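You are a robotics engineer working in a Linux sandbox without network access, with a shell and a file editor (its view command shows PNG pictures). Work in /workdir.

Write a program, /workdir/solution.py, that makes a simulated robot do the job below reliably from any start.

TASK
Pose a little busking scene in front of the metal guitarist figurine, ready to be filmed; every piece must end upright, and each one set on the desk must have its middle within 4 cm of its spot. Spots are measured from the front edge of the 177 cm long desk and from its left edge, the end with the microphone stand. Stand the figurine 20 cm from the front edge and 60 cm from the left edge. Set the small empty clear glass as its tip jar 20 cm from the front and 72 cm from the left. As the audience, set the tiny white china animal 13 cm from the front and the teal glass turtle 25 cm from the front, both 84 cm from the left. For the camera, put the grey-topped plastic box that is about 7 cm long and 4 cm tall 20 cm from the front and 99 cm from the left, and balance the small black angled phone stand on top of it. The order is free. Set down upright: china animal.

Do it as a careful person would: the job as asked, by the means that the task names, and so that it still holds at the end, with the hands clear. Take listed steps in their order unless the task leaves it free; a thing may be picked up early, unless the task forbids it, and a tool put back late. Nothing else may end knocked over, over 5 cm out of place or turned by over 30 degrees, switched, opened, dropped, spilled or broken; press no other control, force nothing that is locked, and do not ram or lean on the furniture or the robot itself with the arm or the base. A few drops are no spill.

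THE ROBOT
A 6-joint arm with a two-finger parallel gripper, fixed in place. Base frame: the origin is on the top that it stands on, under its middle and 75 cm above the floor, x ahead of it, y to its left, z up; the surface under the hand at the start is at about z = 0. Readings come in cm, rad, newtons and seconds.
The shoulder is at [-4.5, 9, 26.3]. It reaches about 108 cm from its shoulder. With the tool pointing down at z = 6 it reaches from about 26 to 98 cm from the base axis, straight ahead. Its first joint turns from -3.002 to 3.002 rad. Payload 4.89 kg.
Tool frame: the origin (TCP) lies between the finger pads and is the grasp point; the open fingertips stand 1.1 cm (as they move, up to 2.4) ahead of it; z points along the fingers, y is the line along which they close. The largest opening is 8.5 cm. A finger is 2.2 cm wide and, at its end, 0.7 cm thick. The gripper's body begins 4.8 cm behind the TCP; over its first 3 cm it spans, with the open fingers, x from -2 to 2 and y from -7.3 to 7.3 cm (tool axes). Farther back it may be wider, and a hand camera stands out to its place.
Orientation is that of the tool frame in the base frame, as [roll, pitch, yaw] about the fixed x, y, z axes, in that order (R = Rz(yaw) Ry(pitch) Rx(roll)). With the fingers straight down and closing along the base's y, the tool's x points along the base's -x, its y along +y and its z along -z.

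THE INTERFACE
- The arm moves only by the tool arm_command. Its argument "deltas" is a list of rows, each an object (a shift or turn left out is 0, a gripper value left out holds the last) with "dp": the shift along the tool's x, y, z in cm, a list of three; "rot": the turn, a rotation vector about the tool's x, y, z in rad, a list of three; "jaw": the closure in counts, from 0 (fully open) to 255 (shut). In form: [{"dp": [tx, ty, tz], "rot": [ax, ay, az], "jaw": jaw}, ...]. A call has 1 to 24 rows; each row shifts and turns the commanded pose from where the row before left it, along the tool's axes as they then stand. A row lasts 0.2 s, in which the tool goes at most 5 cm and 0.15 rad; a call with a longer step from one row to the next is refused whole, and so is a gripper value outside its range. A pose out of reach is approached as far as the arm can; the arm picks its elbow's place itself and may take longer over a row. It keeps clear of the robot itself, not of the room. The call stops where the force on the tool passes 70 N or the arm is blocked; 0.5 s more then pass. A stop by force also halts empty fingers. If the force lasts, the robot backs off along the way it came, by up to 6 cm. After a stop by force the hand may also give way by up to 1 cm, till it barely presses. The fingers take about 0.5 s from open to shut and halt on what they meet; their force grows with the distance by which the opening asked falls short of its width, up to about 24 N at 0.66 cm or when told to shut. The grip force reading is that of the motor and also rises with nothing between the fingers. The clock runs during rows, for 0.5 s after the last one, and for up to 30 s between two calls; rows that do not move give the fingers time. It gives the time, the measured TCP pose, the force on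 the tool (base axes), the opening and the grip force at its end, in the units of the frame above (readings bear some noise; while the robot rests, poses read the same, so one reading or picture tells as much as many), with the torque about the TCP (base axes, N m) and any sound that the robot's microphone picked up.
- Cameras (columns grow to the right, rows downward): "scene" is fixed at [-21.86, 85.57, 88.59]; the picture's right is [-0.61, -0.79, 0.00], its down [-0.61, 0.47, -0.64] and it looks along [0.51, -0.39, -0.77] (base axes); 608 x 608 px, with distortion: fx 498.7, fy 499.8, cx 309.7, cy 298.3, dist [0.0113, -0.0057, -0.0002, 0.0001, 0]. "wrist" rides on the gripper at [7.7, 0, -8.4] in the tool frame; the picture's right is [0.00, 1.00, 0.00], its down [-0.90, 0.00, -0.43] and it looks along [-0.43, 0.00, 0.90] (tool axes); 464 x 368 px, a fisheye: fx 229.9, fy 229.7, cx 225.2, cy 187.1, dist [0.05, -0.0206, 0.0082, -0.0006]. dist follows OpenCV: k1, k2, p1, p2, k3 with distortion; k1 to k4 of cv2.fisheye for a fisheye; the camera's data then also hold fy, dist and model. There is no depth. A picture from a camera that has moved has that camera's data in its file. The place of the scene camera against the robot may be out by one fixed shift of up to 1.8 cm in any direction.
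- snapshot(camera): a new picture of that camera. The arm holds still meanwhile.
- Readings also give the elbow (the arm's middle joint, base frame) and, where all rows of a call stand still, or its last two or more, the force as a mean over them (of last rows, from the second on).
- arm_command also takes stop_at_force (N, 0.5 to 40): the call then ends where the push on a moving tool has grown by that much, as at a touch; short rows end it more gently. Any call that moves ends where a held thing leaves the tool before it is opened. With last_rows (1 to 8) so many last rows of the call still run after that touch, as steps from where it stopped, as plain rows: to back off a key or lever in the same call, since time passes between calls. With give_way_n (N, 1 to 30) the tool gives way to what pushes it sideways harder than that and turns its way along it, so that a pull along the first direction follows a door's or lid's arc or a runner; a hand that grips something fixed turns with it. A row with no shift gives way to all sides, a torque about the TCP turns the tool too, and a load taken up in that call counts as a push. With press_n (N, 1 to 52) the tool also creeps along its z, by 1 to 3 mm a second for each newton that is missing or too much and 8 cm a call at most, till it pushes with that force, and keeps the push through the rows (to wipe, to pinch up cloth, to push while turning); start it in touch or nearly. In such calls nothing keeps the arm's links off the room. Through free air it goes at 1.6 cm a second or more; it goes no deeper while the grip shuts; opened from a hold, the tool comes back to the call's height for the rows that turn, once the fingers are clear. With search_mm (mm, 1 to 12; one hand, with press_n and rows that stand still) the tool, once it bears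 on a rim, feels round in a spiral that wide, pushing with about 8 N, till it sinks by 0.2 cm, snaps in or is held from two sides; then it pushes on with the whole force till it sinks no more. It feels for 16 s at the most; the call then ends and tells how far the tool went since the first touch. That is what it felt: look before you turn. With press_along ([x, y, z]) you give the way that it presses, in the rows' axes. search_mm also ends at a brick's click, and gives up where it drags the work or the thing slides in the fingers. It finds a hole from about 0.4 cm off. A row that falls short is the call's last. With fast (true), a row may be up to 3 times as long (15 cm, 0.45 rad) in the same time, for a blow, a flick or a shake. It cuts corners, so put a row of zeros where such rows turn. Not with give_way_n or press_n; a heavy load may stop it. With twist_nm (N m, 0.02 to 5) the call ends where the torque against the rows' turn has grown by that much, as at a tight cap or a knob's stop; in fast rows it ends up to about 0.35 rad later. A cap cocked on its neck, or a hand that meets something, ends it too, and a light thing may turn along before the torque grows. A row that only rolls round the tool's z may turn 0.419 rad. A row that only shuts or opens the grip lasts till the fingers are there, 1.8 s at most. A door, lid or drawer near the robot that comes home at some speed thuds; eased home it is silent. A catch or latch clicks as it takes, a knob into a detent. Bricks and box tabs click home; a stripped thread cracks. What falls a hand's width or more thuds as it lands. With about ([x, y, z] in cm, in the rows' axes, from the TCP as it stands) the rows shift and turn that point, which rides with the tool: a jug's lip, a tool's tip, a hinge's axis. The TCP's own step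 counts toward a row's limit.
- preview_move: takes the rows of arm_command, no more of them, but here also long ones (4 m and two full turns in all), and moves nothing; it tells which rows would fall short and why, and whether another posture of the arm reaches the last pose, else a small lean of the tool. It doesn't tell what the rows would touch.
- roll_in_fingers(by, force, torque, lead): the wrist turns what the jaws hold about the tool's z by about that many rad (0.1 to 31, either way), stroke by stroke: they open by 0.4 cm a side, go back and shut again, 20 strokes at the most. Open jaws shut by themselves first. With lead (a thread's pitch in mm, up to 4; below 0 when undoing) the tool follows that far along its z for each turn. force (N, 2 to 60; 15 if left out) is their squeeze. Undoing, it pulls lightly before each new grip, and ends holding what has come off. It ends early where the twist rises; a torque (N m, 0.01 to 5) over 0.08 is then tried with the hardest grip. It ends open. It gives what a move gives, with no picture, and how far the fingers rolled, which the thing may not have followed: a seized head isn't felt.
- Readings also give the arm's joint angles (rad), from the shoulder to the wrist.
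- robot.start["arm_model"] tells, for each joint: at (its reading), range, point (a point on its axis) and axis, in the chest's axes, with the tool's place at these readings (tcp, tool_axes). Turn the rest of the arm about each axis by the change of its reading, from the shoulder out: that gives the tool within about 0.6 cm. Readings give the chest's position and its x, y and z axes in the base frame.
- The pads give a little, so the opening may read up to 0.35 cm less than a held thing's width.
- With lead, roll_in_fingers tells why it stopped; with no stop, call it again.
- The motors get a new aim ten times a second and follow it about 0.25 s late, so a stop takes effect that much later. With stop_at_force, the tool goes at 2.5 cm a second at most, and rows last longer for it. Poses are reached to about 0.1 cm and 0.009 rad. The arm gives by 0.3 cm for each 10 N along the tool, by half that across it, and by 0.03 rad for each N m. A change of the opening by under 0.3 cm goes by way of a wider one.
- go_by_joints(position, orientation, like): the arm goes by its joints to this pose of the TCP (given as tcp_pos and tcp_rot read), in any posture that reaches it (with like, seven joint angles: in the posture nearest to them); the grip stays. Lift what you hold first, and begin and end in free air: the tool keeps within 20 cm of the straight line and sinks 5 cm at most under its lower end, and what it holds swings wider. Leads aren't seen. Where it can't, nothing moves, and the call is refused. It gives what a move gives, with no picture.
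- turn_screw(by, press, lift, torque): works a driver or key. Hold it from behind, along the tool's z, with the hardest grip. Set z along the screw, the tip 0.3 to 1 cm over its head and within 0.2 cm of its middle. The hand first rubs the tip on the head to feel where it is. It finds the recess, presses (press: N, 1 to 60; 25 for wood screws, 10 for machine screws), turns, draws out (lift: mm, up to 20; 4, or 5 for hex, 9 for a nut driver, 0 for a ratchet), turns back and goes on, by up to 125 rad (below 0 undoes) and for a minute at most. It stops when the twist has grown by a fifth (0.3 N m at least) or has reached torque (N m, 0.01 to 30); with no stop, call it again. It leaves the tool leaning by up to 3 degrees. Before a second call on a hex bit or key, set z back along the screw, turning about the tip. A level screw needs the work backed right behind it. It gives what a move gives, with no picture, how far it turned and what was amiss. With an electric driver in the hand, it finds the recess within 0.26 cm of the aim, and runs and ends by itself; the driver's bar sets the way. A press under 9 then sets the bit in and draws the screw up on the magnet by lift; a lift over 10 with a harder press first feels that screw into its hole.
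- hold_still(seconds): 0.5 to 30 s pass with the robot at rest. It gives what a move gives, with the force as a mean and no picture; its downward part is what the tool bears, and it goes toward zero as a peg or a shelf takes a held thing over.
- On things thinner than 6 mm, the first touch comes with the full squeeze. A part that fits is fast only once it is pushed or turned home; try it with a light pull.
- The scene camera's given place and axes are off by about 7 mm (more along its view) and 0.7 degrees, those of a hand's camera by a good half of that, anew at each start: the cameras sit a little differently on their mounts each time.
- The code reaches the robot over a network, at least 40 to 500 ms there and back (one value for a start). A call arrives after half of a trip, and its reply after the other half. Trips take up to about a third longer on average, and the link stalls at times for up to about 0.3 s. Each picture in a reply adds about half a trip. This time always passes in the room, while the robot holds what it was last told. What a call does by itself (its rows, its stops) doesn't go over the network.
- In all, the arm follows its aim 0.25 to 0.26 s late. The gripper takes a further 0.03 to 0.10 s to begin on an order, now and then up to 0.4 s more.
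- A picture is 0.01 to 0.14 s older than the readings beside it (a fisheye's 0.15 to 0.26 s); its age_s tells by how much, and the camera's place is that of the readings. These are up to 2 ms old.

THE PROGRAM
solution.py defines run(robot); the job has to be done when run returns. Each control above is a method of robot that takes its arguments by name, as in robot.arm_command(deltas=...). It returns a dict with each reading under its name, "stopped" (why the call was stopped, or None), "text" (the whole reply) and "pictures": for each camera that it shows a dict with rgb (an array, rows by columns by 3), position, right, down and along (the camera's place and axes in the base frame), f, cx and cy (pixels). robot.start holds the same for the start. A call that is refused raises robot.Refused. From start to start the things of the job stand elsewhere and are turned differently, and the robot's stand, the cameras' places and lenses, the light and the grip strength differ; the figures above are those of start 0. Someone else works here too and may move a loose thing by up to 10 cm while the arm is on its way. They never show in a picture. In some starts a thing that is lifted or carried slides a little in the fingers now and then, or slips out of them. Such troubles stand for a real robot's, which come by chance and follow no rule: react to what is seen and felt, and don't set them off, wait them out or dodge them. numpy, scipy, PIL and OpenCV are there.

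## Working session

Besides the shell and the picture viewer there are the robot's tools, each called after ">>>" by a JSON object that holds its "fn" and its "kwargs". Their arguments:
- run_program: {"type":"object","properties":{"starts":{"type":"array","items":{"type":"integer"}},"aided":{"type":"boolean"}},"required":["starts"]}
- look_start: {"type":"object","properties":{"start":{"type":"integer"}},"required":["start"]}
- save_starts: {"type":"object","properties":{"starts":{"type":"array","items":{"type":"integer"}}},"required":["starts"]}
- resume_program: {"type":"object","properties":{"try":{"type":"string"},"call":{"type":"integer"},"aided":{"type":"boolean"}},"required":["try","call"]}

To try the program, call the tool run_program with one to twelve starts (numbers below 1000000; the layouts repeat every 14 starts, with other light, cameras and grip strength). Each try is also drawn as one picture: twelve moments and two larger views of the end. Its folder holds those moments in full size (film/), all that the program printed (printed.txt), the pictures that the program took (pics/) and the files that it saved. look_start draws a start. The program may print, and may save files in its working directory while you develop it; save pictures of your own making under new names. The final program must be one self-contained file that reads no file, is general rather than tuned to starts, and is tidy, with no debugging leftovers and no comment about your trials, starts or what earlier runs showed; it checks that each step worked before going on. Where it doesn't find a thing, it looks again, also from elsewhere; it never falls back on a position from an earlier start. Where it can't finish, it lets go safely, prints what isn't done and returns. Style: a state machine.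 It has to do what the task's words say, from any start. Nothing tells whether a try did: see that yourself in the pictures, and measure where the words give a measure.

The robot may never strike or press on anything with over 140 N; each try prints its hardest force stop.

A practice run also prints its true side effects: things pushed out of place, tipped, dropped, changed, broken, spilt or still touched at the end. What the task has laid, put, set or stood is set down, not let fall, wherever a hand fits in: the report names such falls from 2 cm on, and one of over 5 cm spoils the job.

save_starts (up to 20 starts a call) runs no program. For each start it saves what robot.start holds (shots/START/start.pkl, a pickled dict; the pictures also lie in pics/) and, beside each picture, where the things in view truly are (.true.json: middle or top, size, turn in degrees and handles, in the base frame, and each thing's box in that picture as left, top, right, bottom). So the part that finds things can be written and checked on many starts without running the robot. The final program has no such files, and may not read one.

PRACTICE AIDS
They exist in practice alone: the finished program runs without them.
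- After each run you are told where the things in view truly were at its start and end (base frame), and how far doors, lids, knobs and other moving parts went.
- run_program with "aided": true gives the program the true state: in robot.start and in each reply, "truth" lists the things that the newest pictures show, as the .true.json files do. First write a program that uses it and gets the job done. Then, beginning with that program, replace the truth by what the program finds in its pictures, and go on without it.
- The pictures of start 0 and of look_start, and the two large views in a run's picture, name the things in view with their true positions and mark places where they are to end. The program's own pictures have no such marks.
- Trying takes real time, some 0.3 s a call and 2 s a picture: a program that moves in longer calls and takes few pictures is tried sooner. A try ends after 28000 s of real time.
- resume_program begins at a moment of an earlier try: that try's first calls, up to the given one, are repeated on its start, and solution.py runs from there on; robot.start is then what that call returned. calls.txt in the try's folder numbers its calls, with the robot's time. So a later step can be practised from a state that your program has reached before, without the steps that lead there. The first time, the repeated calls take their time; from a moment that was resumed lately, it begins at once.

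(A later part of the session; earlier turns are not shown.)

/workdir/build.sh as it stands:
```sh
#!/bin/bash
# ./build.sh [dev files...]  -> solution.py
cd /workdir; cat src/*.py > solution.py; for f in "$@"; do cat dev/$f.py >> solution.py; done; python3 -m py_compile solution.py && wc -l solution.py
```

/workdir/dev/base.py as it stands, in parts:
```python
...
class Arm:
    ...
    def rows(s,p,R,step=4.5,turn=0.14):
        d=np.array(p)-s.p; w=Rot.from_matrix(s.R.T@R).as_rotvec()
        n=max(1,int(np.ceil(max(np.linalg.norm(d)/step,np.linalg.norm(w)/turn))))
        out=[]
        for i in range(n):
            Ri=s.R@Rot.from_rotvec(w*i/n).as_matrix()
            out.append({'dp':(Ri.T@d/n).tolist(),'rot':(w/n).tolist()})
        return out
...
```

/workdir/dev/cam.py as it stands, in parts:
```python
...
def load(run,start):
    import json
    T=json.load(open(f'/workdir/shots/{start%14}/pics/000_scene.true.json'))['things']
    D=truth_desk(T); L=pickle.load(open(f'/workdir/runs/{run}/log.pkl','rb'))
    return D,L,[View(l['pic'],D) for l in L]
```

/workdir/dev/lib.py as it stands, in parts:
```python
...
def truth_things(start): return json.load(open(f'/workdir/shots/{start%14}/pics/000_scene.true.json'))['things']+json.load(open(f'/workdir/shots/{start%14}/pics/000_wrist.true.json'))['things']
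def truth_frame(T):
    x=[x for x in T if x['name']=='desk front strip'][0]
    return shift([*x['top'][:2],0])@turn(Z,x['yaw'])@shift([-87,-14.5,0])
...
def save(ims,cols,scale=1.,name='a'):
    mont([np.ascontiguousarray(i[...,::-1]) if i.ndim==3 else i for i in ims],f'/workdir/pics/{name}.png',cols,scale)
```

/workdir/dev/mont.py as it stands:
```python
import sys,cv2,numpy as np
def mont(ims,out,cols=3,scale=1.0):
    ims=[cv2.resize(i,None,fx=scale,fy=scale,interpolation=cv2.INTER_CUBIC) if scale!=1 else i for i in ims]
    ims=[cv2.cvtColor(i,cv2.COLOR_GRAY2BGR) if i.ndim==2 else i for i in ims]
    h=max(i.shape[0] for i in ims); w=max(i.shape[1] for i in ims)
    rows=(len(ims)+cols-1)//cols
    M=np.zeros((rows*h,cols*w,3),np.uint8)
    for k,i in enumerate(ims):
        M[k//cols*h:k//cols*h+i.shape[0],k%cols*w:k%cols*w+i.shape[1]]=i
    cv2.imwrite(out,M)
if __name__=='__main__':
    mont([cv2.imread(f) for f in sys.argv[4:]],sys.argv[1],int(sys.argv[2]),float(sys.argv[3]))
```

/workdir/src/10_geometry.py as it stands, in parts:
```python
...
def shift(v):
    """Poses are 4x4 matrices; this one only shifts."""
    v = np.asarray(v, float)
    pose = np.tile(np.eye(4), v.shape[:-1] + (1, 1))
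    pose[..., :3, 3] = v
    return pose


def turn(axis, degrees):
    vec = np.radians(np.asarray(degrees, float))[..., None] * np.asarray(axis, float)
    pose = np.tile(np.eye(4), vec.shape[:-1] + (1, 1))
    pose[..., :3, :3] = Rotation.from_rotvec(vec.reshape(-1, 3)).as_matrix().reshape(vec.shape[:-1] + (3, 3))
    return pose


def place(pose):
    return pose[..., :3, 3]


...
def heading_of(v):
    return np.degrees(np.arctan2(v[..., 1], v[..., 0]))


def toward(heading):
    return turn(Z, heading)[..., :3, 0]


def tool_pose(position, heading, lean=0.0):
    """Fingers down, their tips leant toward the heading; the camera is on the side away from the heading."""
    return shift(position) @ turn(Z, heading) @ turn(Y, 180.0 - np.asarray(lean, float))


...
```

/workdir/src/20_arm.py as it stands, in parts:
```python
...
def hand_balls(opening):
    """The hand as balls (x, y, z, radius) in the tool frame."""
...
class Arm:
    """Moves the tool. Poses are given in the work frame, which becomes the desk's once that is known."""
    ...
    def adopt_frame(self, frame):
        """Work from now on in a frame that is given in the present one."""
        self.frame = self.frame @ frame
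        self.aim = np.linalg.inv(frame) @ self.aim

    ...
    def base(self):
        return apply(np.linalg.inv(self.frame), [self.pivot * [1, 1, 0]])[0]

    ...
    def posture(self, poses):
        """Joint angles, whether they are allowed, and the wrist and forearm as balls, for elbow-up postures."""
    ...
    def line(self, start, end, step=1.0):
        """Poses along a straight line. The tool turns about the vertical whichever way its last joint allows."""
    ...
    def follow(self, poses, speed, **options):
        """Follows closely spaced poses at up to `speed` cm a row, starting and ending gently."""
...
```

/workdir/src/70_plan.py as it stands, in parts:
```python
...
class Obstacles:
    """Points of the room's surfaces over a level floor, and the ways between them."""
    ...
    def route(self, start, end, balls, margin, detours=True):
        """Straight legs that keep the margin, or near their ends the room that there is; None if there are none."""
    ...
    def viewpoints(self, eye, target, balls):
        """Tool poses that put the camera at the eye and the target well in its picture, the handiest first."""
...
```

```bash
cd /workdir; cut -c1-200 runs/009_start0/events.txt | grep -v jaw | head -24; grep jaw runs/009_start0/events.txt | head -8
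```

```text
  22.1     1 find_front -> FIND_LEFT None
  38.9     3 find_left -> SURVEY None
  69.9    52 survey    -> CHOOSE None
 107.0    54 reach     plan pick [78.96 27.34 16.9 ] z [-0. -0. -1.] x [ 0.1  1.  -0. ] inobj [ 0.2 -0.2 16.9] put [59.52 20.19 16.9 ] z [ 0. -0. -1.]
 107.0    54 reach     -> GRASP guitarist figurine err [0. 0. 0.] yaw 0.0 tilt 0
 148.0    54 grasp     TROUBLE the fingers did not close on the guitarist figurine as they should
 148.0    54 recover   -> CHOOSE guitarist figurine
 166.5    54 search    -> CHOOSE guitarist figurine err [0. 0. 0.] yaw 0.0 tilt 0
 174.5    56 reach     plan pick [78.96 27.34 16.9 ] z [-0. -0. -1.] x [ 0.1  1.  -0. ] inobj [ 0.2 -0.2 16.9] put [59.52 20.19 16.9 ] z [ 0. -0. -1.]
 174.5    56 reach     -> GRASP guitarist figurine err [0. 0. 0.] yaw 0.0 tilt 0
 209.2    56 grasp     TROUBLE the fingers did not close on the guitarist figurine as they should
 209.2    56 recover   -> CHOOSE guitarist figurine
 224.1    56 search    -> CHOOSE guitarist figurine err [0. 0. 0.] yaw 0.0 tilt 0
 230.5    57 reach     plan pick [78.96 27.34 16.9 ] z [-0. -0. -1.] x [ 0.1  1.  -0. ] inobj [ 0.2 -0.2 16.9] put [59.52 20.19 16.9 ] z [ 0. -0. -1.]
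 230.5    57 reach     -> GRASP guitarist figurine err [0. 0. 0.] yaw 0.0 tilt 0
 263.2    57 grasp     TROUBLE the fingers did not close on the guitarist figurine as they should
 263.2    57 recover   -> CHOOSE guitarist figurine
 279.2    58 search    -> CHOOSE guitarist figurine err [0. 0. 0.] yaw 0.0 tilt 0
 285.5    59 reach     plan pick [78.96 27.34 16.9 ] z [-0. -0. -1.] x [ 0.1  1.  -0. ] inobj [ 0.2 -0.2 16.9] put [59.52 20.19 16.9 ] z [ 0. -0. -1.]
 285.5    59 reach     -> GRASP guitarist figurine err [0. 0. 0.] yaw 0.0 tilt 0
 317.2    59 grasp     TROUBLE the fingers did not close on the guitarist figurine as they should
 317.2    59 recover   -> CHOOSE guitarist figurine
 333.0    59 search    -> CHOOSE guitarist figurine err [0. 0. 0.] yaw 0.0 tilt 0
 339.3    60 reach     plan pick [78.96 27.34 16.9 ] z [-0. -0. -1.] x [ 0.1  1.  -0. ] inobj [ 0.2 -0.2 16.9] put [59.52 20.19 16.9 ] z [ 0. -0. -1.]
  69.9    52 reach     jaw 90.91 5.49 0.0 [-0.4, -0.7, 0.8]
 140.1    54 grasp     jaw 201.64 1.79 0.0 [-0.1, 0.4, 1.6]
 142.9    54 grasp     jaw 90.91 5.47 0.1 [-0.7, 0.1, 0.0]
 150.6    54 search    jaw 0.0 8.54 0.0 [0.2, -0.1, 0.6]
 166.5    54 reach     jaw 90.91 5.5 0.0 [0.3, 0.2, -0.1]
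 201.2    56 grasp     jaw 201.64 1.8 0.0 [-0.4, 0.6, 0.3]
 204.2    56 grasp     jaw 90.91 5.53 0.0 [0.0, 0.5, -0.5]
 209.2    56 search    jaw 0.0 8.53 0.1 [-0.3, -0.4, -0.6]
```

```bash
cd /workdir && sed -n 44,58p runs/009_start0/calls.txt | cut -c1-260; python3 - <<'EOF'
import sys; sys.path.insert(0,'dev')
from lib import *
L=pickle.load(open('runs/009_start0/log.pkl','rb'))
for v in L['views'][:23]: print(v['state'],place(np.linalg.inv(L['F'])@v['tool']),(np.linalg.inv(L['F'])@v['tool'])[:3,2],v['time'])
save([cv2.imdecode(v['pic']['rgb'],1) for v in L['views'][:21]],5,.6)
EOF
```

```text
44 107.0 s arm_command
45 107.3 s snapshot
46 109.3 s arm_command
47 112.7 s arm_command
48 118.3 s arm_command
49 123.9 s arm_command
50 129.5 s arm_command
51 135.1 s arm_command
52 140.1 s arm_command
53 142.9 s arm_command
54 145.2 s arm_command
55 148.0 s arm_command
56 150.6 s arm_command
57 152.2 s arm_command
58 156.1 s arm_command
find_front [95.84 37.56 53.59] [ 0. -0. -1.] 1.3
find_front [95.83 37.58 53.62] [ 0. -0. -1.] 6.3
find_front [95.82 37.55 53.57] [-0. -0. -1.] 17.0
find_front [95.82 37.56 53.57] [ 0. -0. -1.] 22.1
find_left [99.48 23.13 44.1 ] [ 0.08  0.03 -1.  ] 25.3
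find_left [86.37 28.29 44.94] [ 0.09  0.04 -1.  ] 28.8
find_left [73.4  33.35 45.75] [ 0.09  0.04 -1.  ] 32.3
find_left [59.03 41.66 47.72] [-0.08 -0.03 -1.  ] 35.6
find_left [59.17 41.64 47.29] [-0.06 -0.02 -1.  ] 38.9
survey [61.34 22.56 48.74] [-0.4  -0.08 -0.91] 43.7
survey [51.6  15.21 55.57] [-0.4  -0.08 -0.91] 47.2
survey [50.72 14.53 56.1 ] [-0.41 -0.08 -0.91] 49.1
survey [50.61 14.34 56.25] [-0.41 -0.08 -0.91] 50.8
survey [50.48 14.03 56.35] [-0.42 -0.09 -0.9 ] 52.6
survey [71.68 22.76 52.67] [ 0.25  0.15 -0.96] 56.9
survey [70.55 33.86 43.72] [ 0.4   0.18 -0.9 ] 60.4
survey [73.37 44.82 50.56] [ 0.4   0.19 -0.9 ] 63.5
survey [70.84 55.04 42.52] [ 0.4   0.19 -0.9 ] 66.5
survey [70.91 55.3  42.76] [ 0.39  0.19 -0.9 ] 68.2
survey [70.73 55.32 42.53] [ 0.39  0.19 -0.9 ] 69.9
reach [54.68 33.16 41.16] [-0.58 -0.04 -0.82] 107.0
search [54.36  4.43 57.84] [-0.58 -0.04 -0.82] 156.1
search [54.22 19.46 54.61] [-0.4  -0.33 -0.86] 159.9
```

View /workdir/pics/a.png

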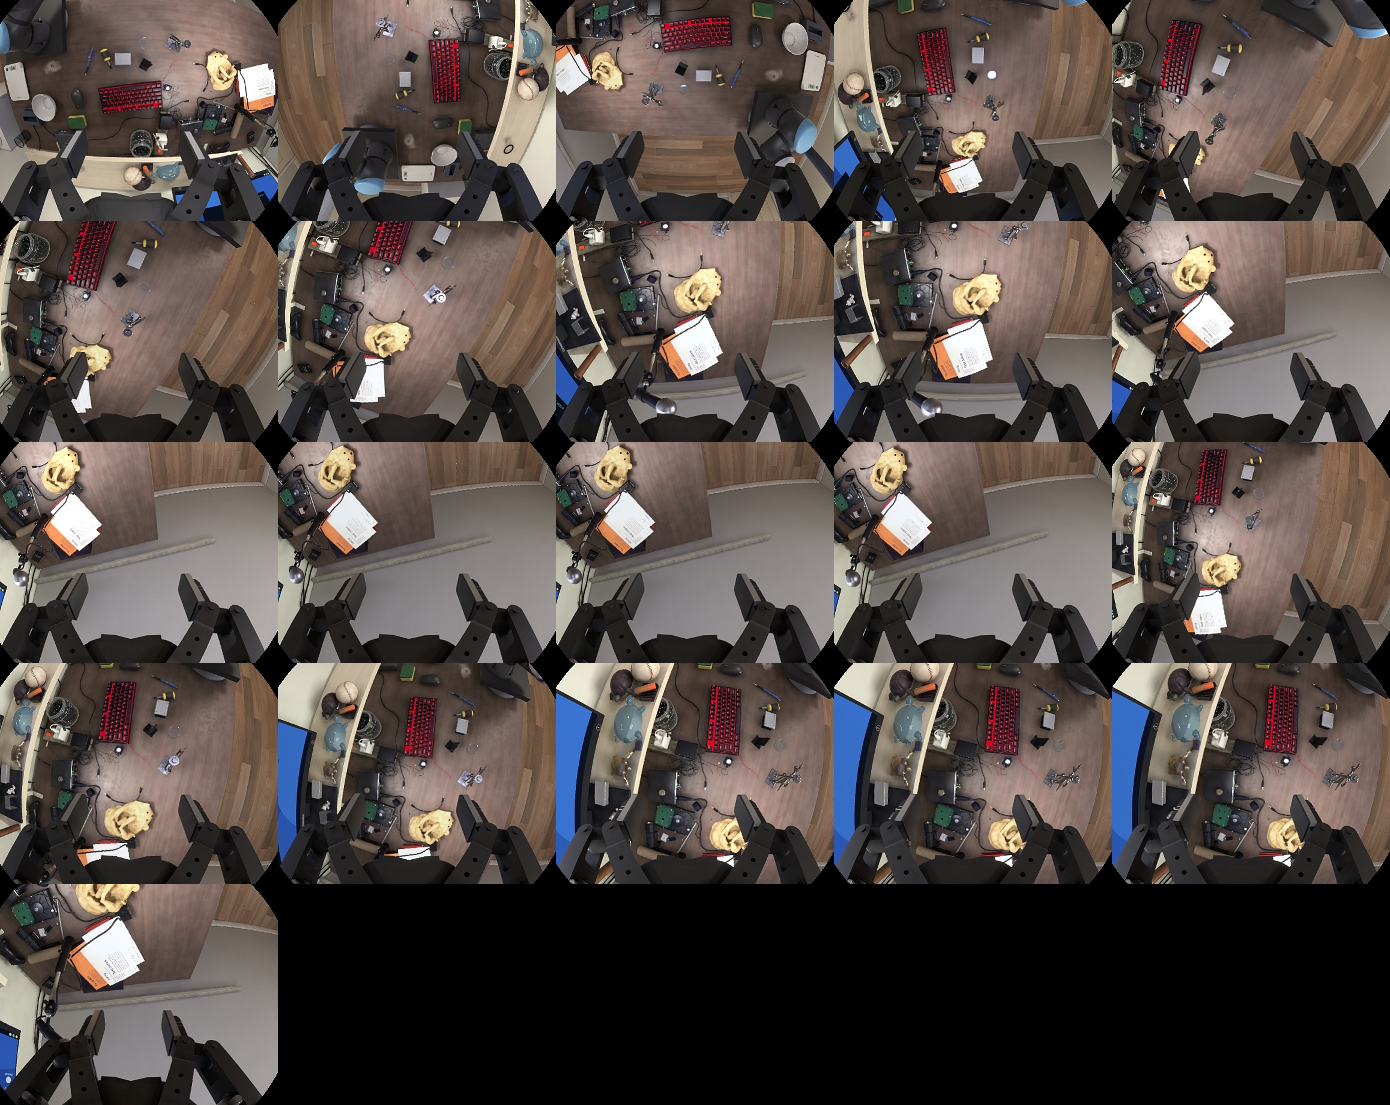

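```bash
cd /workdir && head -24 runs/009_start0/calls.txt | cut -c1-200 | tr '\n' ';'; python3 - <<'EOF'
import sys; sys.path.insert(0,'dev')
from lib import *
L=pickle.load(open('runs/009_start0/log.pkl','rb'))
class R: pass
r=R(); r.start=L['start']; arm=Arm(r)
for v in L['views'][:8]:
    T=v['tool']; print(v['state'],heading_of(T[:3,0]).round(1),arm.posture(T)[0])
start=arm.aim; rows=[]
arm.send=lambda r,**k: rows.append(r)
for spin in (0,90,180,270):
    poses=arm.line(arm.aim,start@turn(Z,spin)); arm.follow(poses,4.5)
    a=np.array([x['rot'] for x in rows[-1][:-2]]); print(len(poses),len(a),np.degrees(a.sum(0)),a[:,2].max(),a[:,2].min())
EOF
```

```text
1 1.3 s arm_command;2 1.6 s snapshot;3 6.3 s arm_command;4 6.8 s snapshot;5 12.6 s arm_command;6 17.0 s arm_command;7 17.4 s snapshot;8 22.1 s arm_command;9 22.4 s snapshot;10 25.3 s arm_command;11 25.6 s snapshot;12 28.8 s arm_command;13 29.1 s snapshot;14 32.3 s arm_command;15 32.6 s snapshot;16 35.6 s arm_command;17 35.9 s snapshot;18 37.9 s arm_command;19 38.9 s arm_command;20 39.2 s snapshot;21 43.7 s arm_command;22 44.0 s snapshot;23 47.2 s arm_command;24 47.5 s snapshot;find_front 180.0 [ 0.86 -0.13  1.46  1.33  1.57  0.86]
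find_front 90.0 [ 0.86 -0.13  1.45  1.33  1.57  2.43]
find_front -0.1 [ 0.86 -0.13  1.46  1.33  1.57 -2.28]
find_front -89.7 [ 0.86 -0.12  1.45  1.33  1.57 -0.71]
find_left -66.7 [ 1.17 -0.28  1.81  1.46  1.64 -0.81]
find_left -66.6 [ 1.18  0.06  1.49  1.48  1.64 -0.8 ]
find_left -66.6 [ 1.18  0.4   1.04  1.37  1.64 -0.8 ]
find_left -95.7 [ 1.11  0.94  0.1   1.1   1.5  -0.36]
2 1 [-0.  0. -0.] -1.347837197009878e-20 -1.347837197009878e-20
47 17 [-0. -0. 90.] 0.14037472967433284 0.015597191567834283
137 40 [  -0.08    0.08 -270.  ] -0.015314372124607416 -0.13782935475909294
47 17 [ 0.  0. 90.] 0.14037472967433287 0.015597191567834281
```

```bash
cd /workdir && python3 - <<'EOF'
import sys; sys.path.insert(0,'dev')
from lib import *
L=pickle.load(open('runs/009_start0/log.pkl','rb'))
class R: pass
r=R(); r.start=L['start']; arm=Arm(r)
arm.aim=arm.aim@turn(Z,270); arm.adopt_frame(L['F'])
O=Obstacles(arm,np.empty((0,3)))
P=O.viewpoints(np.array([107,14,45.]),np.array([107,18,0.]),hand_balls(8.5))
for p in P[:3]:
    print(place(p),p[:3,2],heading_of((L['F']@p)[:3,0]),arm.posture(p)[0]); legs=O.route(arm.aim,p,hand_balls(8.5),2.); print([ (place(l[0]),place(l[-1])) for l in legs])
rows=[]; arm.send=lambda r,**k: rows.append(r)
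arm.follow(O.route(arm.aim,P[0],hand_balls(8.5),2.)[0],4.5)
for x in rows[0]: print(np.array(x.get('dp',0)),np.array(x.get('rot',0)))
EOF
```

```text
[102.67   9.67  35.39] [ 0.12  0.12 -0.98] -44.99999999999999 [ 1.57 -0.27  2.01  1.62  1.69 -0.78]
[(array([95.83, 37.56, 53.59]), array([102.67,   9.67,  35.39]))]
[101.7   10.94  35.39] [ 0.15  0.09 -0.98] -59.999999999999986 [ 1.51 -0.24  1.99  1.6   1.67 -0.57]
[(array([95.83, 37.56, 53.59]), array([101.7 ,  10.94,  35.39]))]
[101.08  12.41  35.39] [ 0.17  0.04 -0.98] -74.99999999999999 [ 1.45 -0.23  1.98  1.58  1.64 -0.38]
[(array([95.83, 37.56, 53.59]), array([101.08,  12.41,  35.39]))]
[0.09 0.38 0.25] [ 0.    0.   -0.01]
[0.15 0.64 0.42] [ 0.    0.   -0.02]
[0.23 1.1  0.72] [ 0.    0.01 -0.03]
[0.33 1.88 1.22] [ 0.    0.01 -0.05]
[0.37 3.23 2.07] [ 0.    0.02 -0.09]
[0.04 3.5  2.23] [ 0.01  0.02 -0.1 ]
[-0.34  3.5   2.2 ] [ 0.01  0.02 -0.1 ]
[-0.72  3.47  2.17] [ 0.01  0.02 -0.1 ]
[-1.1   3.4   2.12] [ 0.01  0.02 -0.1 ]
[-1.36  3.06  1.9 ] [ 0.01  0.02 -0.09]
[-0.98  1.74  1.08] [ 0.01  0.01 -0.05]
[-0.63  1.    0.62] [ 0.01  0.01 -0.03]
[-0.39  0.58  0.36] [ 0.    0.   -0.02]
[-0.24  0.34  0.21] [ 0.    0.   -0.01]
0 0
0 0
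```

```bash
cd /workdir && cat > dev/x1.py <<'EOF'

def run(robot):
    arm=Arm(robot); arm.adopt_frame(shift([-14,137,0])@turn(Z,-90)); start=arm.aim
    for spin in (90,180,270): arm.follow(arm.line(arm.aim,start@turn(Z,spin)),4.5)
    O=Obstacles(arm,np.empty((0,3)))
    P=O.viewpoints(np.array([107,14,45.]),np.array([107,18,0.]),hand_balls(8.5))
    print(place(P[0]).round(2))
    arm.follow(O.route(arm.aim,P[0],hand_balls(8.5),2.)[0],4.5)
    print(arm.reading['text'][:900]); print(list(arm.reading)); print(place(arm.pose).round(2))
EOF
./build.sh x1
```

```text
1079 solution.py
```

>>> {"fn": "run_program", "kwargs": {"starts": [0], "aided": true}}

```text
start 0: the program ran to its end; ended at 22 s after 5 calls; force stops 0; side effects: none; picture: runs/010_start0/film.png
truly, at the start (base frame, cm): guitarist figurine middle [12.6, 57.2, 8.9], turned -134.0 degrees; desk front strip top [0.5, 50.0, 0.0], turned -90.0 degrees; small glass middle [13.3, 44.6, 1.8], turned -70.0 degrees; small china animal middle [59.0, 77.0, 26.7], turned -90.0 degrees; project box middle [20.0, 36.0, 2.1], turned -90.0 degrees; phone stand middle [22.7, 45.5, 3.3], turned -28.0 degrees; teal glass turtle middle [61.4, 53.8, 26.8], turned -78.0 degrees; orange lip balm middle [58.8, 45.9, 26.6], turned 22.0 degrees; baseball middle [60.3, 40.4, 27.9], turned -30.0 degrees
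truly, at the end (base frame, cm): guitarist figurine middle [12.6, 57.2, 8.9], turned -134.0 degrees; desk front strip top [0.5, 50.0, 0.0], turned -90.0 degrees; small glass middle [13.3, 44.6, 1.8], turned -70.0 degrees; small china animal middle [59.0, 77.0, 26.7], turned -90.0 degrees; project box middle [20.0, 36.0, 2.1], turned -90.0 degrees; phone stand middle [22.7, 45.5, 3.3], turned -28.0 degrees; teal glass turtle middle [61.4, 53.8, 26.8], turned -78.0 degrees; stubby screwdriver middle [20.0, 29.0, 1.7], turned 20.0 degrees
[102.67   9.67  35.39]
time: 21.6
tcp_pos: [9.06, 37.55, 44.02]
tcp_rot: [-3.138, -0.091, -1.161]
wrist_force: [-0.2, -0.6, -0.5]
moment: [-0.02, -0.03, 0.0]
opening: 8.53
gripper_force: 0.1
joint angles: [1.173, -0.284, 0.0, 1.813, 1.468, 1.639, -0.808]
elbow: [0.82, -10.81, 66.98]
out of reach, approached as far as the arm can: row 8 (row 8: the arm would meet the robot's body; short by 3.5 cm and 0.087 rad)
joints allow a turn about the tool's z of: [0.0, -2.094]
chest position: [-0.02, 0.0, 26.29]
chest axes: [[1.0, 0.0, 0.0], [0.0, 1.0, 0.0], [0.0, 0.0, 1.0]]
['stopped', 'text', 'time', 'tcp_pos', 'tcp_rot', 'wrist_force', 'moment', 'opening', 'gripper_force', 'joint angles', 'elbow', 'out of reach, approached as far as the arm can', "joints allow a turn about the tool's z of", 'chest position', 'chest axes', 'truth', 'pictures']
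[99.45 23.06 44.02]
```

```bash
cd /workdir && cat > dev/x1.py <<'EOF'

def run(robot):
    import re
    arm=Arm(robot); first=True; out=open('o.txt','w')
    for az in (45,90,135,170):
      for z,lean in ((3,0),(20,0),(35,0),(50,0),(5,50),(35,-40)):
        P=[tool_pose(toward(az)*r+[6,0,z],az+0.,lean) for r in np.arange(56,13,-2.)]
        mid=tool_pose(toward((az+60)/2)*56+[6,0,max(z,30)],(az+60)/2+90,0)
        A=np.array([arm.aim,mid]+P); st=np.linalg.inv(A[:-1])@A[1:]
        rows=[{"dp":place(s).tolist(),"rot":Rotation.from_matrix(s[:3,:3]).as_rotvec().tolist()} for s in st]
        try: r=robot.preview_move(deltas=rows)
        except robot.Refused as e: print(az,z,'refused',str(e)[:80],file=out); continue
        if first: print({k:v for k,v in r.items() if k not in('truth','pictures','text')},file=out); first=False
        t=r['text']; m=re.findall(r'row (\d+): ([^;]*);',t)
        if m:
            k=int(m[0][0]); q=arm.posture(A[k])
            print(az,z,lean,'row',k,'r',60-2*k,m[0][1],q[0].round(2),q[1],file=out)
        else: print(az,z,lean,t[:200].replace('\n','|'),file=out)
EOF
./build.sh x1
```

```text
1088 solution.py
```

>>> {"fn": "run_program", "kwargs": {"starts": [0], "aided": true}}

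```text
start 0: the program ran to its end; ended at 8 s after 24 calls; force stops 0; side effects: none; picture: runs/011_start0/film.png
truly, at the start (base frame, cm): guitarist figurine middle [12.6, 57.2, 8.9], turned -134.0 degrees; desk front strip top [0.5, 50.0, 0.0], turned -90.0 degrees; small glass middle [13.3, 44.6, 1.8], turned -70.0 degrees; small china animal middle [59.0, 77.0, 26.7], turned -90.0 degrees; project box middle [20.0, 36.0, 2.1], turned -90.0 degrees; phone stand middle [22.7, 45.5, 3.3], turned -28.0 degrees; teal glass turtle middle [61.4, 53.8, 26.8], turned -78.0 degrees; orange lip balm middle [58.8, 45.9, 26.6], turned 22.0 degrees; baseball middle [60.3, 40.4, 27.9], turned -30.0 degrees
truly, at the end (base frame, cm): guitarist figurine middle [12.6, 57.2, 8.9], turned -134.0 degrees; desk front strip top [0.5, 50.0, 0.0], turned -90.0 degrees; small glass middle [13.3, 44.6, 1.8], turned -70.0 degrees; small china animal middle [59.0, 77.0, 26.7], turned -90.0 degrees; project box middle [20.0, 36.0, 2.1], turned -90.0 degrees; phone stand middle [22.7, 45.5, 3.3], turned -28.0 degrees; teal glass turtle middle [61.4, 53.8, 26.8], turned -78.0 degrees; orange lip balm middle [58.8, 45.9, 26.6], turned 22.0 degrees; baseball middle [60.3, 40.4, 27.9], turned -30.0 degrees
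```

```bash
cd /workdir && cut -c1-900 runs/011_start0/o.txt
```

```text
{'stopped': None, 'would fall short': "row 17, 18, 19, 20, 21, 22, 23 (row 17: the arm would meet the robot's body; short by 2.3 cm and 0.0 rad; no clear posture reaches the last pose from here)"}
45 3 0 row 17 r 26 the arm would meet the robot's body [ 0.24  0.34  2.85  3.19  1.57 -0.54] False
45 20 0 row 21 r 18 the arm would meet the robot's body [-0.05 -1.06  2.7   1.65  1.57 -0.84] False
45 35 0 row 23 r 14 the arm would meet the robot's body [-0.49 -1.24  2.3   1.06  1.57 -1.27] False
45 50 0 every row is in reach
45 5 50 row 8 r 44 the arm would meet the robot's body [ 0.23  1.12  2.67  4.58  1.16 -0.38] False
45 35 -40 every row is in reach
90 3 0 row 17 r 26 the arm would meet the robot's body [ 1.03  0.34  2.85  3.19  1.57 -0.54] False
90 20 0 row 14 r 32 the arm would meet the robot's body [ 1.14 -0.31  2.49  2.18  1.57 -0.43] True
90 35 0 row 11 r 38 the arm would meet the robot's body [ 1.21 -0.31  2.07  1.77  1.57 -0.36] True
90 50 0 row 11 r 38 the arm would meet the robot's body [ 1.21 -0.31  1.69  1.38  1.57 -0.36] True
90 5 50 row 6 r 48 the arm would meet the robot's body [ 1.1   1.01  2.57  4.4   1.21 -0.32] True
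90 35 -40 row 20 r 20 the arm would meet the robot's body [ 1.18 -0.32  2.07  1.09  1.82 -0.3 ] True
135 3 0 row 1 r 58 joint 6 at its end (1 is at the shoulder) [ 1.46  0.18  1.75  1.93  1.57 -1.81] True
135 20 0 row 1 r 58 joint 6 at its end (1 is at the shoulder) [ 1.46  0.18  1.75  1.93  1.57 -1.81] True
135 35 0 row 1 r 58 joint 6 at its end (1 is at the shoulder) [ 1.46  0.15  1.66  1.81  1.57 -1.81] True
135 50 0 row 1 r 58 joint 6 at its end (1 is at the shoulder) [ 1.46  0.13  1.29  1.42  1.57 -1.81] True
135 5 50 row 1 r 58 joint 6 at its end (1 is at the shoulder) [ 1.46  0.18  1.75  1.93  1.57 -1.81] True
135 35 -40 row 1 r 58 joint 6 at its end (1 is at the shoulder) [ 1.46  0.15  1.66  1.81  1.57 -1.81] True
170 3 0 row 1 r 58 joint 6 at its end (1 is at the shoulder) [ 1.77  0.18  1.75  1.93  1.57 -1.81] True
170 20 0 row 1 r 58 joint 6 at its end (1 is at the shoulder) [ 1.77  0.18  1.75  1.93  1.57 -1.81] True
170 35 0 row 1 r 58 joint 6 at its end (1 is at the shoulder) [ 1.77  0.15  1.66  1.81  1.57 -1.81] True
170 50 0 row 1 r 58 joint 6 at its end (1 is at the shoulder) [ 1.77  0.13  1.29  1.42  1.57 -1.81] True
170 5 50 row 1 r 58 joint 6 at its end (1 is at the shoulder) [ 1.77  0.18  1.75  1.93  1.57 -1.81] True
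170 35 -40 row 1 r 58 joint 6 at its end (1 is at the shoulder) [ 1.77  0.15  1.66  1.81  1.57 -1.81] True
```

```bash
cd /workdir && cat > dev/x1.py <<'EOF'

def run(robot):
    import re
    arm=Arm(robot); out=open('o.txt','w')
    cases=[(az,35,0,0) for az in (55,65,75,85,100,115,130,145,160,175,190)]+[(az,2,lean,h) for az in (60,90,135,180) for lean,h in ((50,0),(50,45),(50,-45),(30,0))]
    for az,z,lean,h in cases:
        if lean==0: P=[tool_pose(toward(az)*r+[6,0,z],az+0.,lean) for r in np.arange(52,13,-2.)]
        else: P=[tool_pose(toward(az)*r+[6,0,z],az+180.+h,-lean) if False else tool_pose(toward(az)*r+[6,0,z],az+h+0.,lean) for r in np.arange(62,23,-2.)]
        mids=[tool_pose(toward(a)*56+[6,0,35],a,0) for a in np.linspace(60,az,3)]
        A=np.array([arm.aim]+mids+P); st=np.linalg.inv(A[:-1])@A[1:]
        rows=[{"dp":place(s).tolist(),"rot":Rotation.from_matrix(s[:3,:3]).as_rotvec().tolist()} for s in st]
        try: r=robot.preview_move(deltas=rows)
        except robot.Refused as e: print(az,z,'refused',str(e)[:80],file=out); continue
        t=r['text']; m=re.findall(r'row (\d+): ([^;]*);',t)
        if m:
            k=int(m[0][0]); q,ok,b=arm.posture(A[k]); o=toward(np.degrees(q[0]))
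            print(az,z,lean,h,'row',k,'r',np.linalg.norm(place(A[k])[:2]-[6,0]).round(),m[0][1][-14:],q.round(2),ok,'elbow',(arm.pivot+arm.upper*(np.sin(q[1])*o+np.cos(q[1])*Z)).round(0),'knuckle',b[1,:3].round(0),'inner',b[3,:3].round(0),file=out)
        else: print(az,z,lean,h,t[:30].replace('\n','|'),list(r)[:4],file=out)
EOF
./build.sh x1
```

```text
1088 solution.py
```

>>> {"fn": "run_program", "kwargs": {"starts": [0], "aided": true}}

```text
start 0: the program ran to its end; ended at 9 s after 27 calls; force stops 0; side effects: none; picture: runs/012_start0/film.png
truly, at the start (base frame, cm): guitarist figurine middle [12.6, 57.2, 8.9], turned -134.0 degrees; desk front strip top [0.5, 50.0, 0.0], turned -90.0 degrees; small glass middle [13.3, 44.6, 1.8], turned -70.0 degrees; small china animal middle [59.0, 77.0, 26.7], turned -90.0 degrees; project box middle [20.0, 36.0, 2.1], turned -90.0 degrees; phone stand middle [22.7, 45.5, 3.3], turned -28.0 degrees; teal glass turtle middle [61.4, 53.8, 26.8], turned -78.0 degrees; orange lip balm middle [58.8, 45.9, 26.6], turned 22.0 degrees; baseball middle [60.3, 40.4, 27.9], turned -30.0 degrees
truly, at the end (base frame, cm): guitarist figurine middle [12.6, 57.2, 8.9], turned -134.0 degrees; desk front strip top [0.5, 50.0, 0.0], turned -90.0 degrees; small glass middle [13.3, 44.6, 1.8], turned -70.0 degrees; small china animal middle [59.0, 77.0, 26.7], turned -90.0 degrees; project box middle [20.0, 36.0, 2.1], turned -90.0 degrees; phone stand middle [22.7, 45.5, 3.3], turned -28.0 degrees; teal glass turtle middle [61.4, 53.8, 26.8], turned -78.0 degrees; orange lip balm middle [58.8, 45.9, 26.6], turned 22.0 degrees; baseball middle [60.3, 40.4, 27.9], turned -30.0 degrees
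```

```bash
cd /workdir && cut -c1-300 runs/012_start0/o.txt
```

```text
55 35 0 0 row 23 r 14.0 e robot's body [-0.31 -1.24  2.3   1.06  1.57 -1.27] False elbow [-32.  12.  40.] knuckle [ 5. 15. 59.] inner [ 0.  2. 59.]
65 35 0 0 row 12 r 36.0 e robot's body [ 0.75 -0.37  2.11  1.74  1.57 -0.38] True elbow [ -5. -10.  66.] knuckle [14. 26. 59.] inner [23. 16. 59.]
75 35 0 0 row 11 r 38.0 e robot's body [ 0.95 -0.31  2.07  1.77  1.57 -0.36] True elbow [ -2. -10.  67.] knuckle [10. 29. 59.] inner [21. 21. 59.]
85 35 0 0 row 11 r 38.0 e robot's body [ 1.12 -0.31  2.07  1.77  1.57 -0.36] True elbow [  0. -12.  67.] knuckle [ 5. 29. 59.] inner [17. 23. 59.]
100 35 0 0 row 12 r 36.0 e robot's body [ 1.36 -0.37  2.11  1.74  1.57 -0.38] True elbow [  3. -15.  66.] knuckle [-2. 26. 59.] inner [11. 23. 59.]
115 35 0 0 row 21 r 18.0 e robot's body [ 1.17 -1.    2.31  1.31  1.57 -0.84] False elbow [ -8. -33.  49.] knuckle [-6.  7. 59.] inner [ 7.  2. 59.]
130 35 0 0 row 23 r 14.0 e robot's body [ 0.99 -1.24  2.3   1.06  1.57 -1.28] False elbow [-16. -34.  40.] knuckle [-8.  2. 59.] inner [ 3. -5. 59.]
145 35 0 0 row 23 r 14.0 e robot's body [ 1.25 -1.24  2.3   1.06  1.57 -1.28] False elbow [ -7. -38.  40.] knuckle [-9. -1. 59.] inner [ 4. -6. 59.]
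160 35 0 0 row 23 r 14.0 e robot's body [ 1.51 -1.24  2.3   1.06  1.57 -1.28] False elbow [  4. -40.  40.] knuckle [-8. -5. 59.] inner [ 6. -6. 59.]
175 35 0 0 row 23 r 14.0 e robot's body [ 1.77 -1.24  2.3   1.06  1.57 -1.28] False elbow [ 14. -39.  40.] knuckle [-6. -9. 59.] inner [ 7. -6. 59.]
190 35 0 0 row 3 r 56.0  the shoulder) [-3.21  0.15  1.66  1.81  1.57 -0.24] False elbow [-0.  0. 68.] knuckle [-39. -10.  59.] inner [-38.   3.  59.]
60 2 50 0 row 12 r 46.0 e robot's body [ 0.54  1.17  2.57  4.55  1.19 -0.35] True elbow [40. 20. 43.] knuckle [14. 20. 10.] inner [21.  9. 10.]
60 2 50 45 row 17 r 36.0 e robot's body [-0.01  0.81  2.8   3.3   0.74 -1.97] False elbow [37. -0. 56.] knuckle [19. 13. 21.] inner [19. -0. 21.]
60 2 50 -45 row 14 r 42.0 e robot's body [1.04 1.07 2.5  4.27 2.14 0.56] True elbow [25. 32. 47.] knuckle [ 5. 25. 11.] inner [17. 18. 11.]
60 2 30 0 row 16 r 38.0 e robot's body [ 0.5   0.93  2.77  4.16  1.31 -0.48] False elbow [36. 16. 52.] knuckle [11. 18. 19.] inner [18.  6. 19.]
90 2 50 0 row 11 r 48.0 e robot's body [ 1.1   1.13  2.52  4.46  1.21 -0.32] True elbow [23. 34. 45.] knuckle [ 3. 23. 10.] inner [15. 17. 10.]
90 2 50 45 row 17 r 36.0 e robot's body [ 0.52  0.81  2.8   3.3   0.74 -1.97] False elbow [33. 15. 56.] knuckle [11. 18. 21.] inner [17.  7. 21.]
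90 2 50 -45 row 15 r 40.0 e robot's body [1.56 1.1  2.54 4.35 2.14 0.56] True elbow [ 6. 38. 45.] knuckle [-7. 19. 11.] inner [ 6. 19. 11.]
90 2 30 0 row 16 r 38.0 e robot's body [ 1.03  0.93  2.77  4.16  1.31 -0.48] False elbow [24. 29. 52.] knuckle [ 1. 18. 19.] inner [13. 11. 19.]
135 2 50 0 row 9 r 52.0 e robot's body [ 1.94  1.06  2.42  4.31  1.26 -0.27] True elbow [-8. 35. 47.] knuckle [-15.  17.  10.] inner [-3. 22. 10.]
135 2 50 45 row 17 r 36.0 e robot's body [ 1.3   0.81  2.8   3.3   0.74 -1.97] False elbow [14. 30. 56.] knuckle [-3. 16. 21.] inner [ 9. 13. 21.]
135 2 50 -45 row 12 r 46.0 e robot's body [2.35 1.01 2.41 4.13 2.14 0.56] True elbow [-19.  26.  49.] knuckle [-21.   9.  11.] inner [-12.  18.  11.]
135 2 30 0 row 15 r 40.0 e robot's body [ 1.85  0.86  2.72  4.05  1.33 -0.44] False elbow [-3. 31. 54.] knuckle [-11.  11.  18.] inner [ 2. 15. 18.]
180 2 50 0 row 9 r 52.0 e robot's body [ 2.73  1.06  2.43  4.31  1.26 -0.27] True elbow [-28.  15.  47.] knuckle [-21.  -3.  10.] inner [-16.  10.  10.]
180 2 50 45 row 17 r 36.0 e robot's body [ 2.09  0.81  2.8   3.3   0.74 -1.97] False elbow [-9. 27. 56.] knuckle [-12.   5.  21.] inner [-1. 11. 21.]
180 2 50 -45 row 4 r 62.0  the shoulder) [-3.15  0.98  2.01  3.7   2.14  0.57] False elbow [-29.   0.  50.] knuckle [-35. -13.  11.] inner [-35.   0.  11.]
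180 2 30 0 row 16 r 38.0 e robot's body [ 2.6   0.93  2.77  4.16  1.31 -0.48] False elbow [-23.  18.  52.] knuckle [-12.  -5.  19.] inner [-5.  7. 19.]
```

```bash
cd /workdir && python3 - <<'EOF'
import sys; sys.path.insert(0,'dev')
from lib import *
class R: pass
for s in range(14):
    r=R(); r.start=pickle.load(open(f'shots/{s}/start.pkl','rb')); arm=Arm(r); F=truth_frame(truth_things(s)); arm.adopt_frame(F)
    print(s,'base',place(np.linalg.inv(F))[:2],'pivot',arm.base[:2],'tcp',place(arm.pose),'q',arm.posture(arm.pose)[0],'box',arm.posture(tool_pose([99,20,3],0))[0][1:3])
EOF
```

```text
0 base [137.  14.] pivot [137.    19.98] tcp [95.83 37.56 53.59] q [ 0.86 -0.13  1.46  1.33  1.57  0.86] box [0.4  2.51]
1 base [137.  14.] pivot [137.  20.] tcp [94.98 35.17 47.37] q [ 0.92 -0.15  1.64  1.49  1.57  0.92] box [0.4  2.51]
2 base [132.04  14.01] pivot [127.79  18.25] tcp [84.34 37.04 52.36] q [ 0.09 -0.07  1.44  1.37  1.57  0.09] box [0.34 2.77]
3 base [137.  14.] pivot [137.    20.01] tcp [92.25 29.33 50.48] q [ 1.07 -0.12  1.53  1.41  1.57  1.07] box [0.4  2.51]
4 base [137.  14.] pivot [136.99  19.99] tcp [105.71  49.64  51.89] q [ 0.5  -0.18  1.54  1.37  1.57  0.5 ] box [0.4  2.51]
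5 base [137.  14.] pivot [137.01  19.99] tcp [89.6  14.63 53.18] q [ 1.4  -0.06  1.41  1.35  1.57  1.4 ] box [0.4  2.51]
6 base [137.  14.] pivot [130.99  13.99] tcp [76.53 15.79 47.76] q [-0.28  0.09  1.4   1.49  1.57 -0.28] box [0.36 2.66]
7 base [137.  14.] pivot [136.98  20.  ] tcp [98.26 15.88 57.14] q [ 1.33 -0.24  1.45  1.21  1.57  1.32] box [0.4  2.51]
8 base [137.  14.] pivot [137.01  20.  ] tcp [89.76  9.86 50.36] q [ 1.5  -0.05  1.48  1.42  1.57  1.5 ] box [0.4  2.51]
9 base [136.99  14.01] pivot [132.75  18.25] tcp [110.96  51.93  56.7 ] q [-0.55 -0.22  1.45  1.23  1.57 -0.55] box [0.37 2.63]
10 base [137.  14.] pivot [137.    19.99] tcp [89.62 11.6  50.57] q [ 1.46 -0.06  1.48  1.42  1.57  1.46] box [0.4  2.51]
11 base [136.99  14.01] pivot [132.74  18.26] tcp [101.08  45.01  53.75] q [-0.25 -0.21  1.52  1.31  1.57 -0.25] box [0.37 2.63]
12 base [132.04  14.01] pivot [127.79  18.25] tcp [84.73 11.1  54.78] q [ 0.64 -0.15  1.44  1.3   1.57  0.64] box [0.34 2.77]
13 base [137.  14.] pivot [137.  20.] tcp [90.56  4.38 50.02] q [ 1.62 -0.04  1.47  1.43  1.57  1.62] box [0.4  2.51]
```

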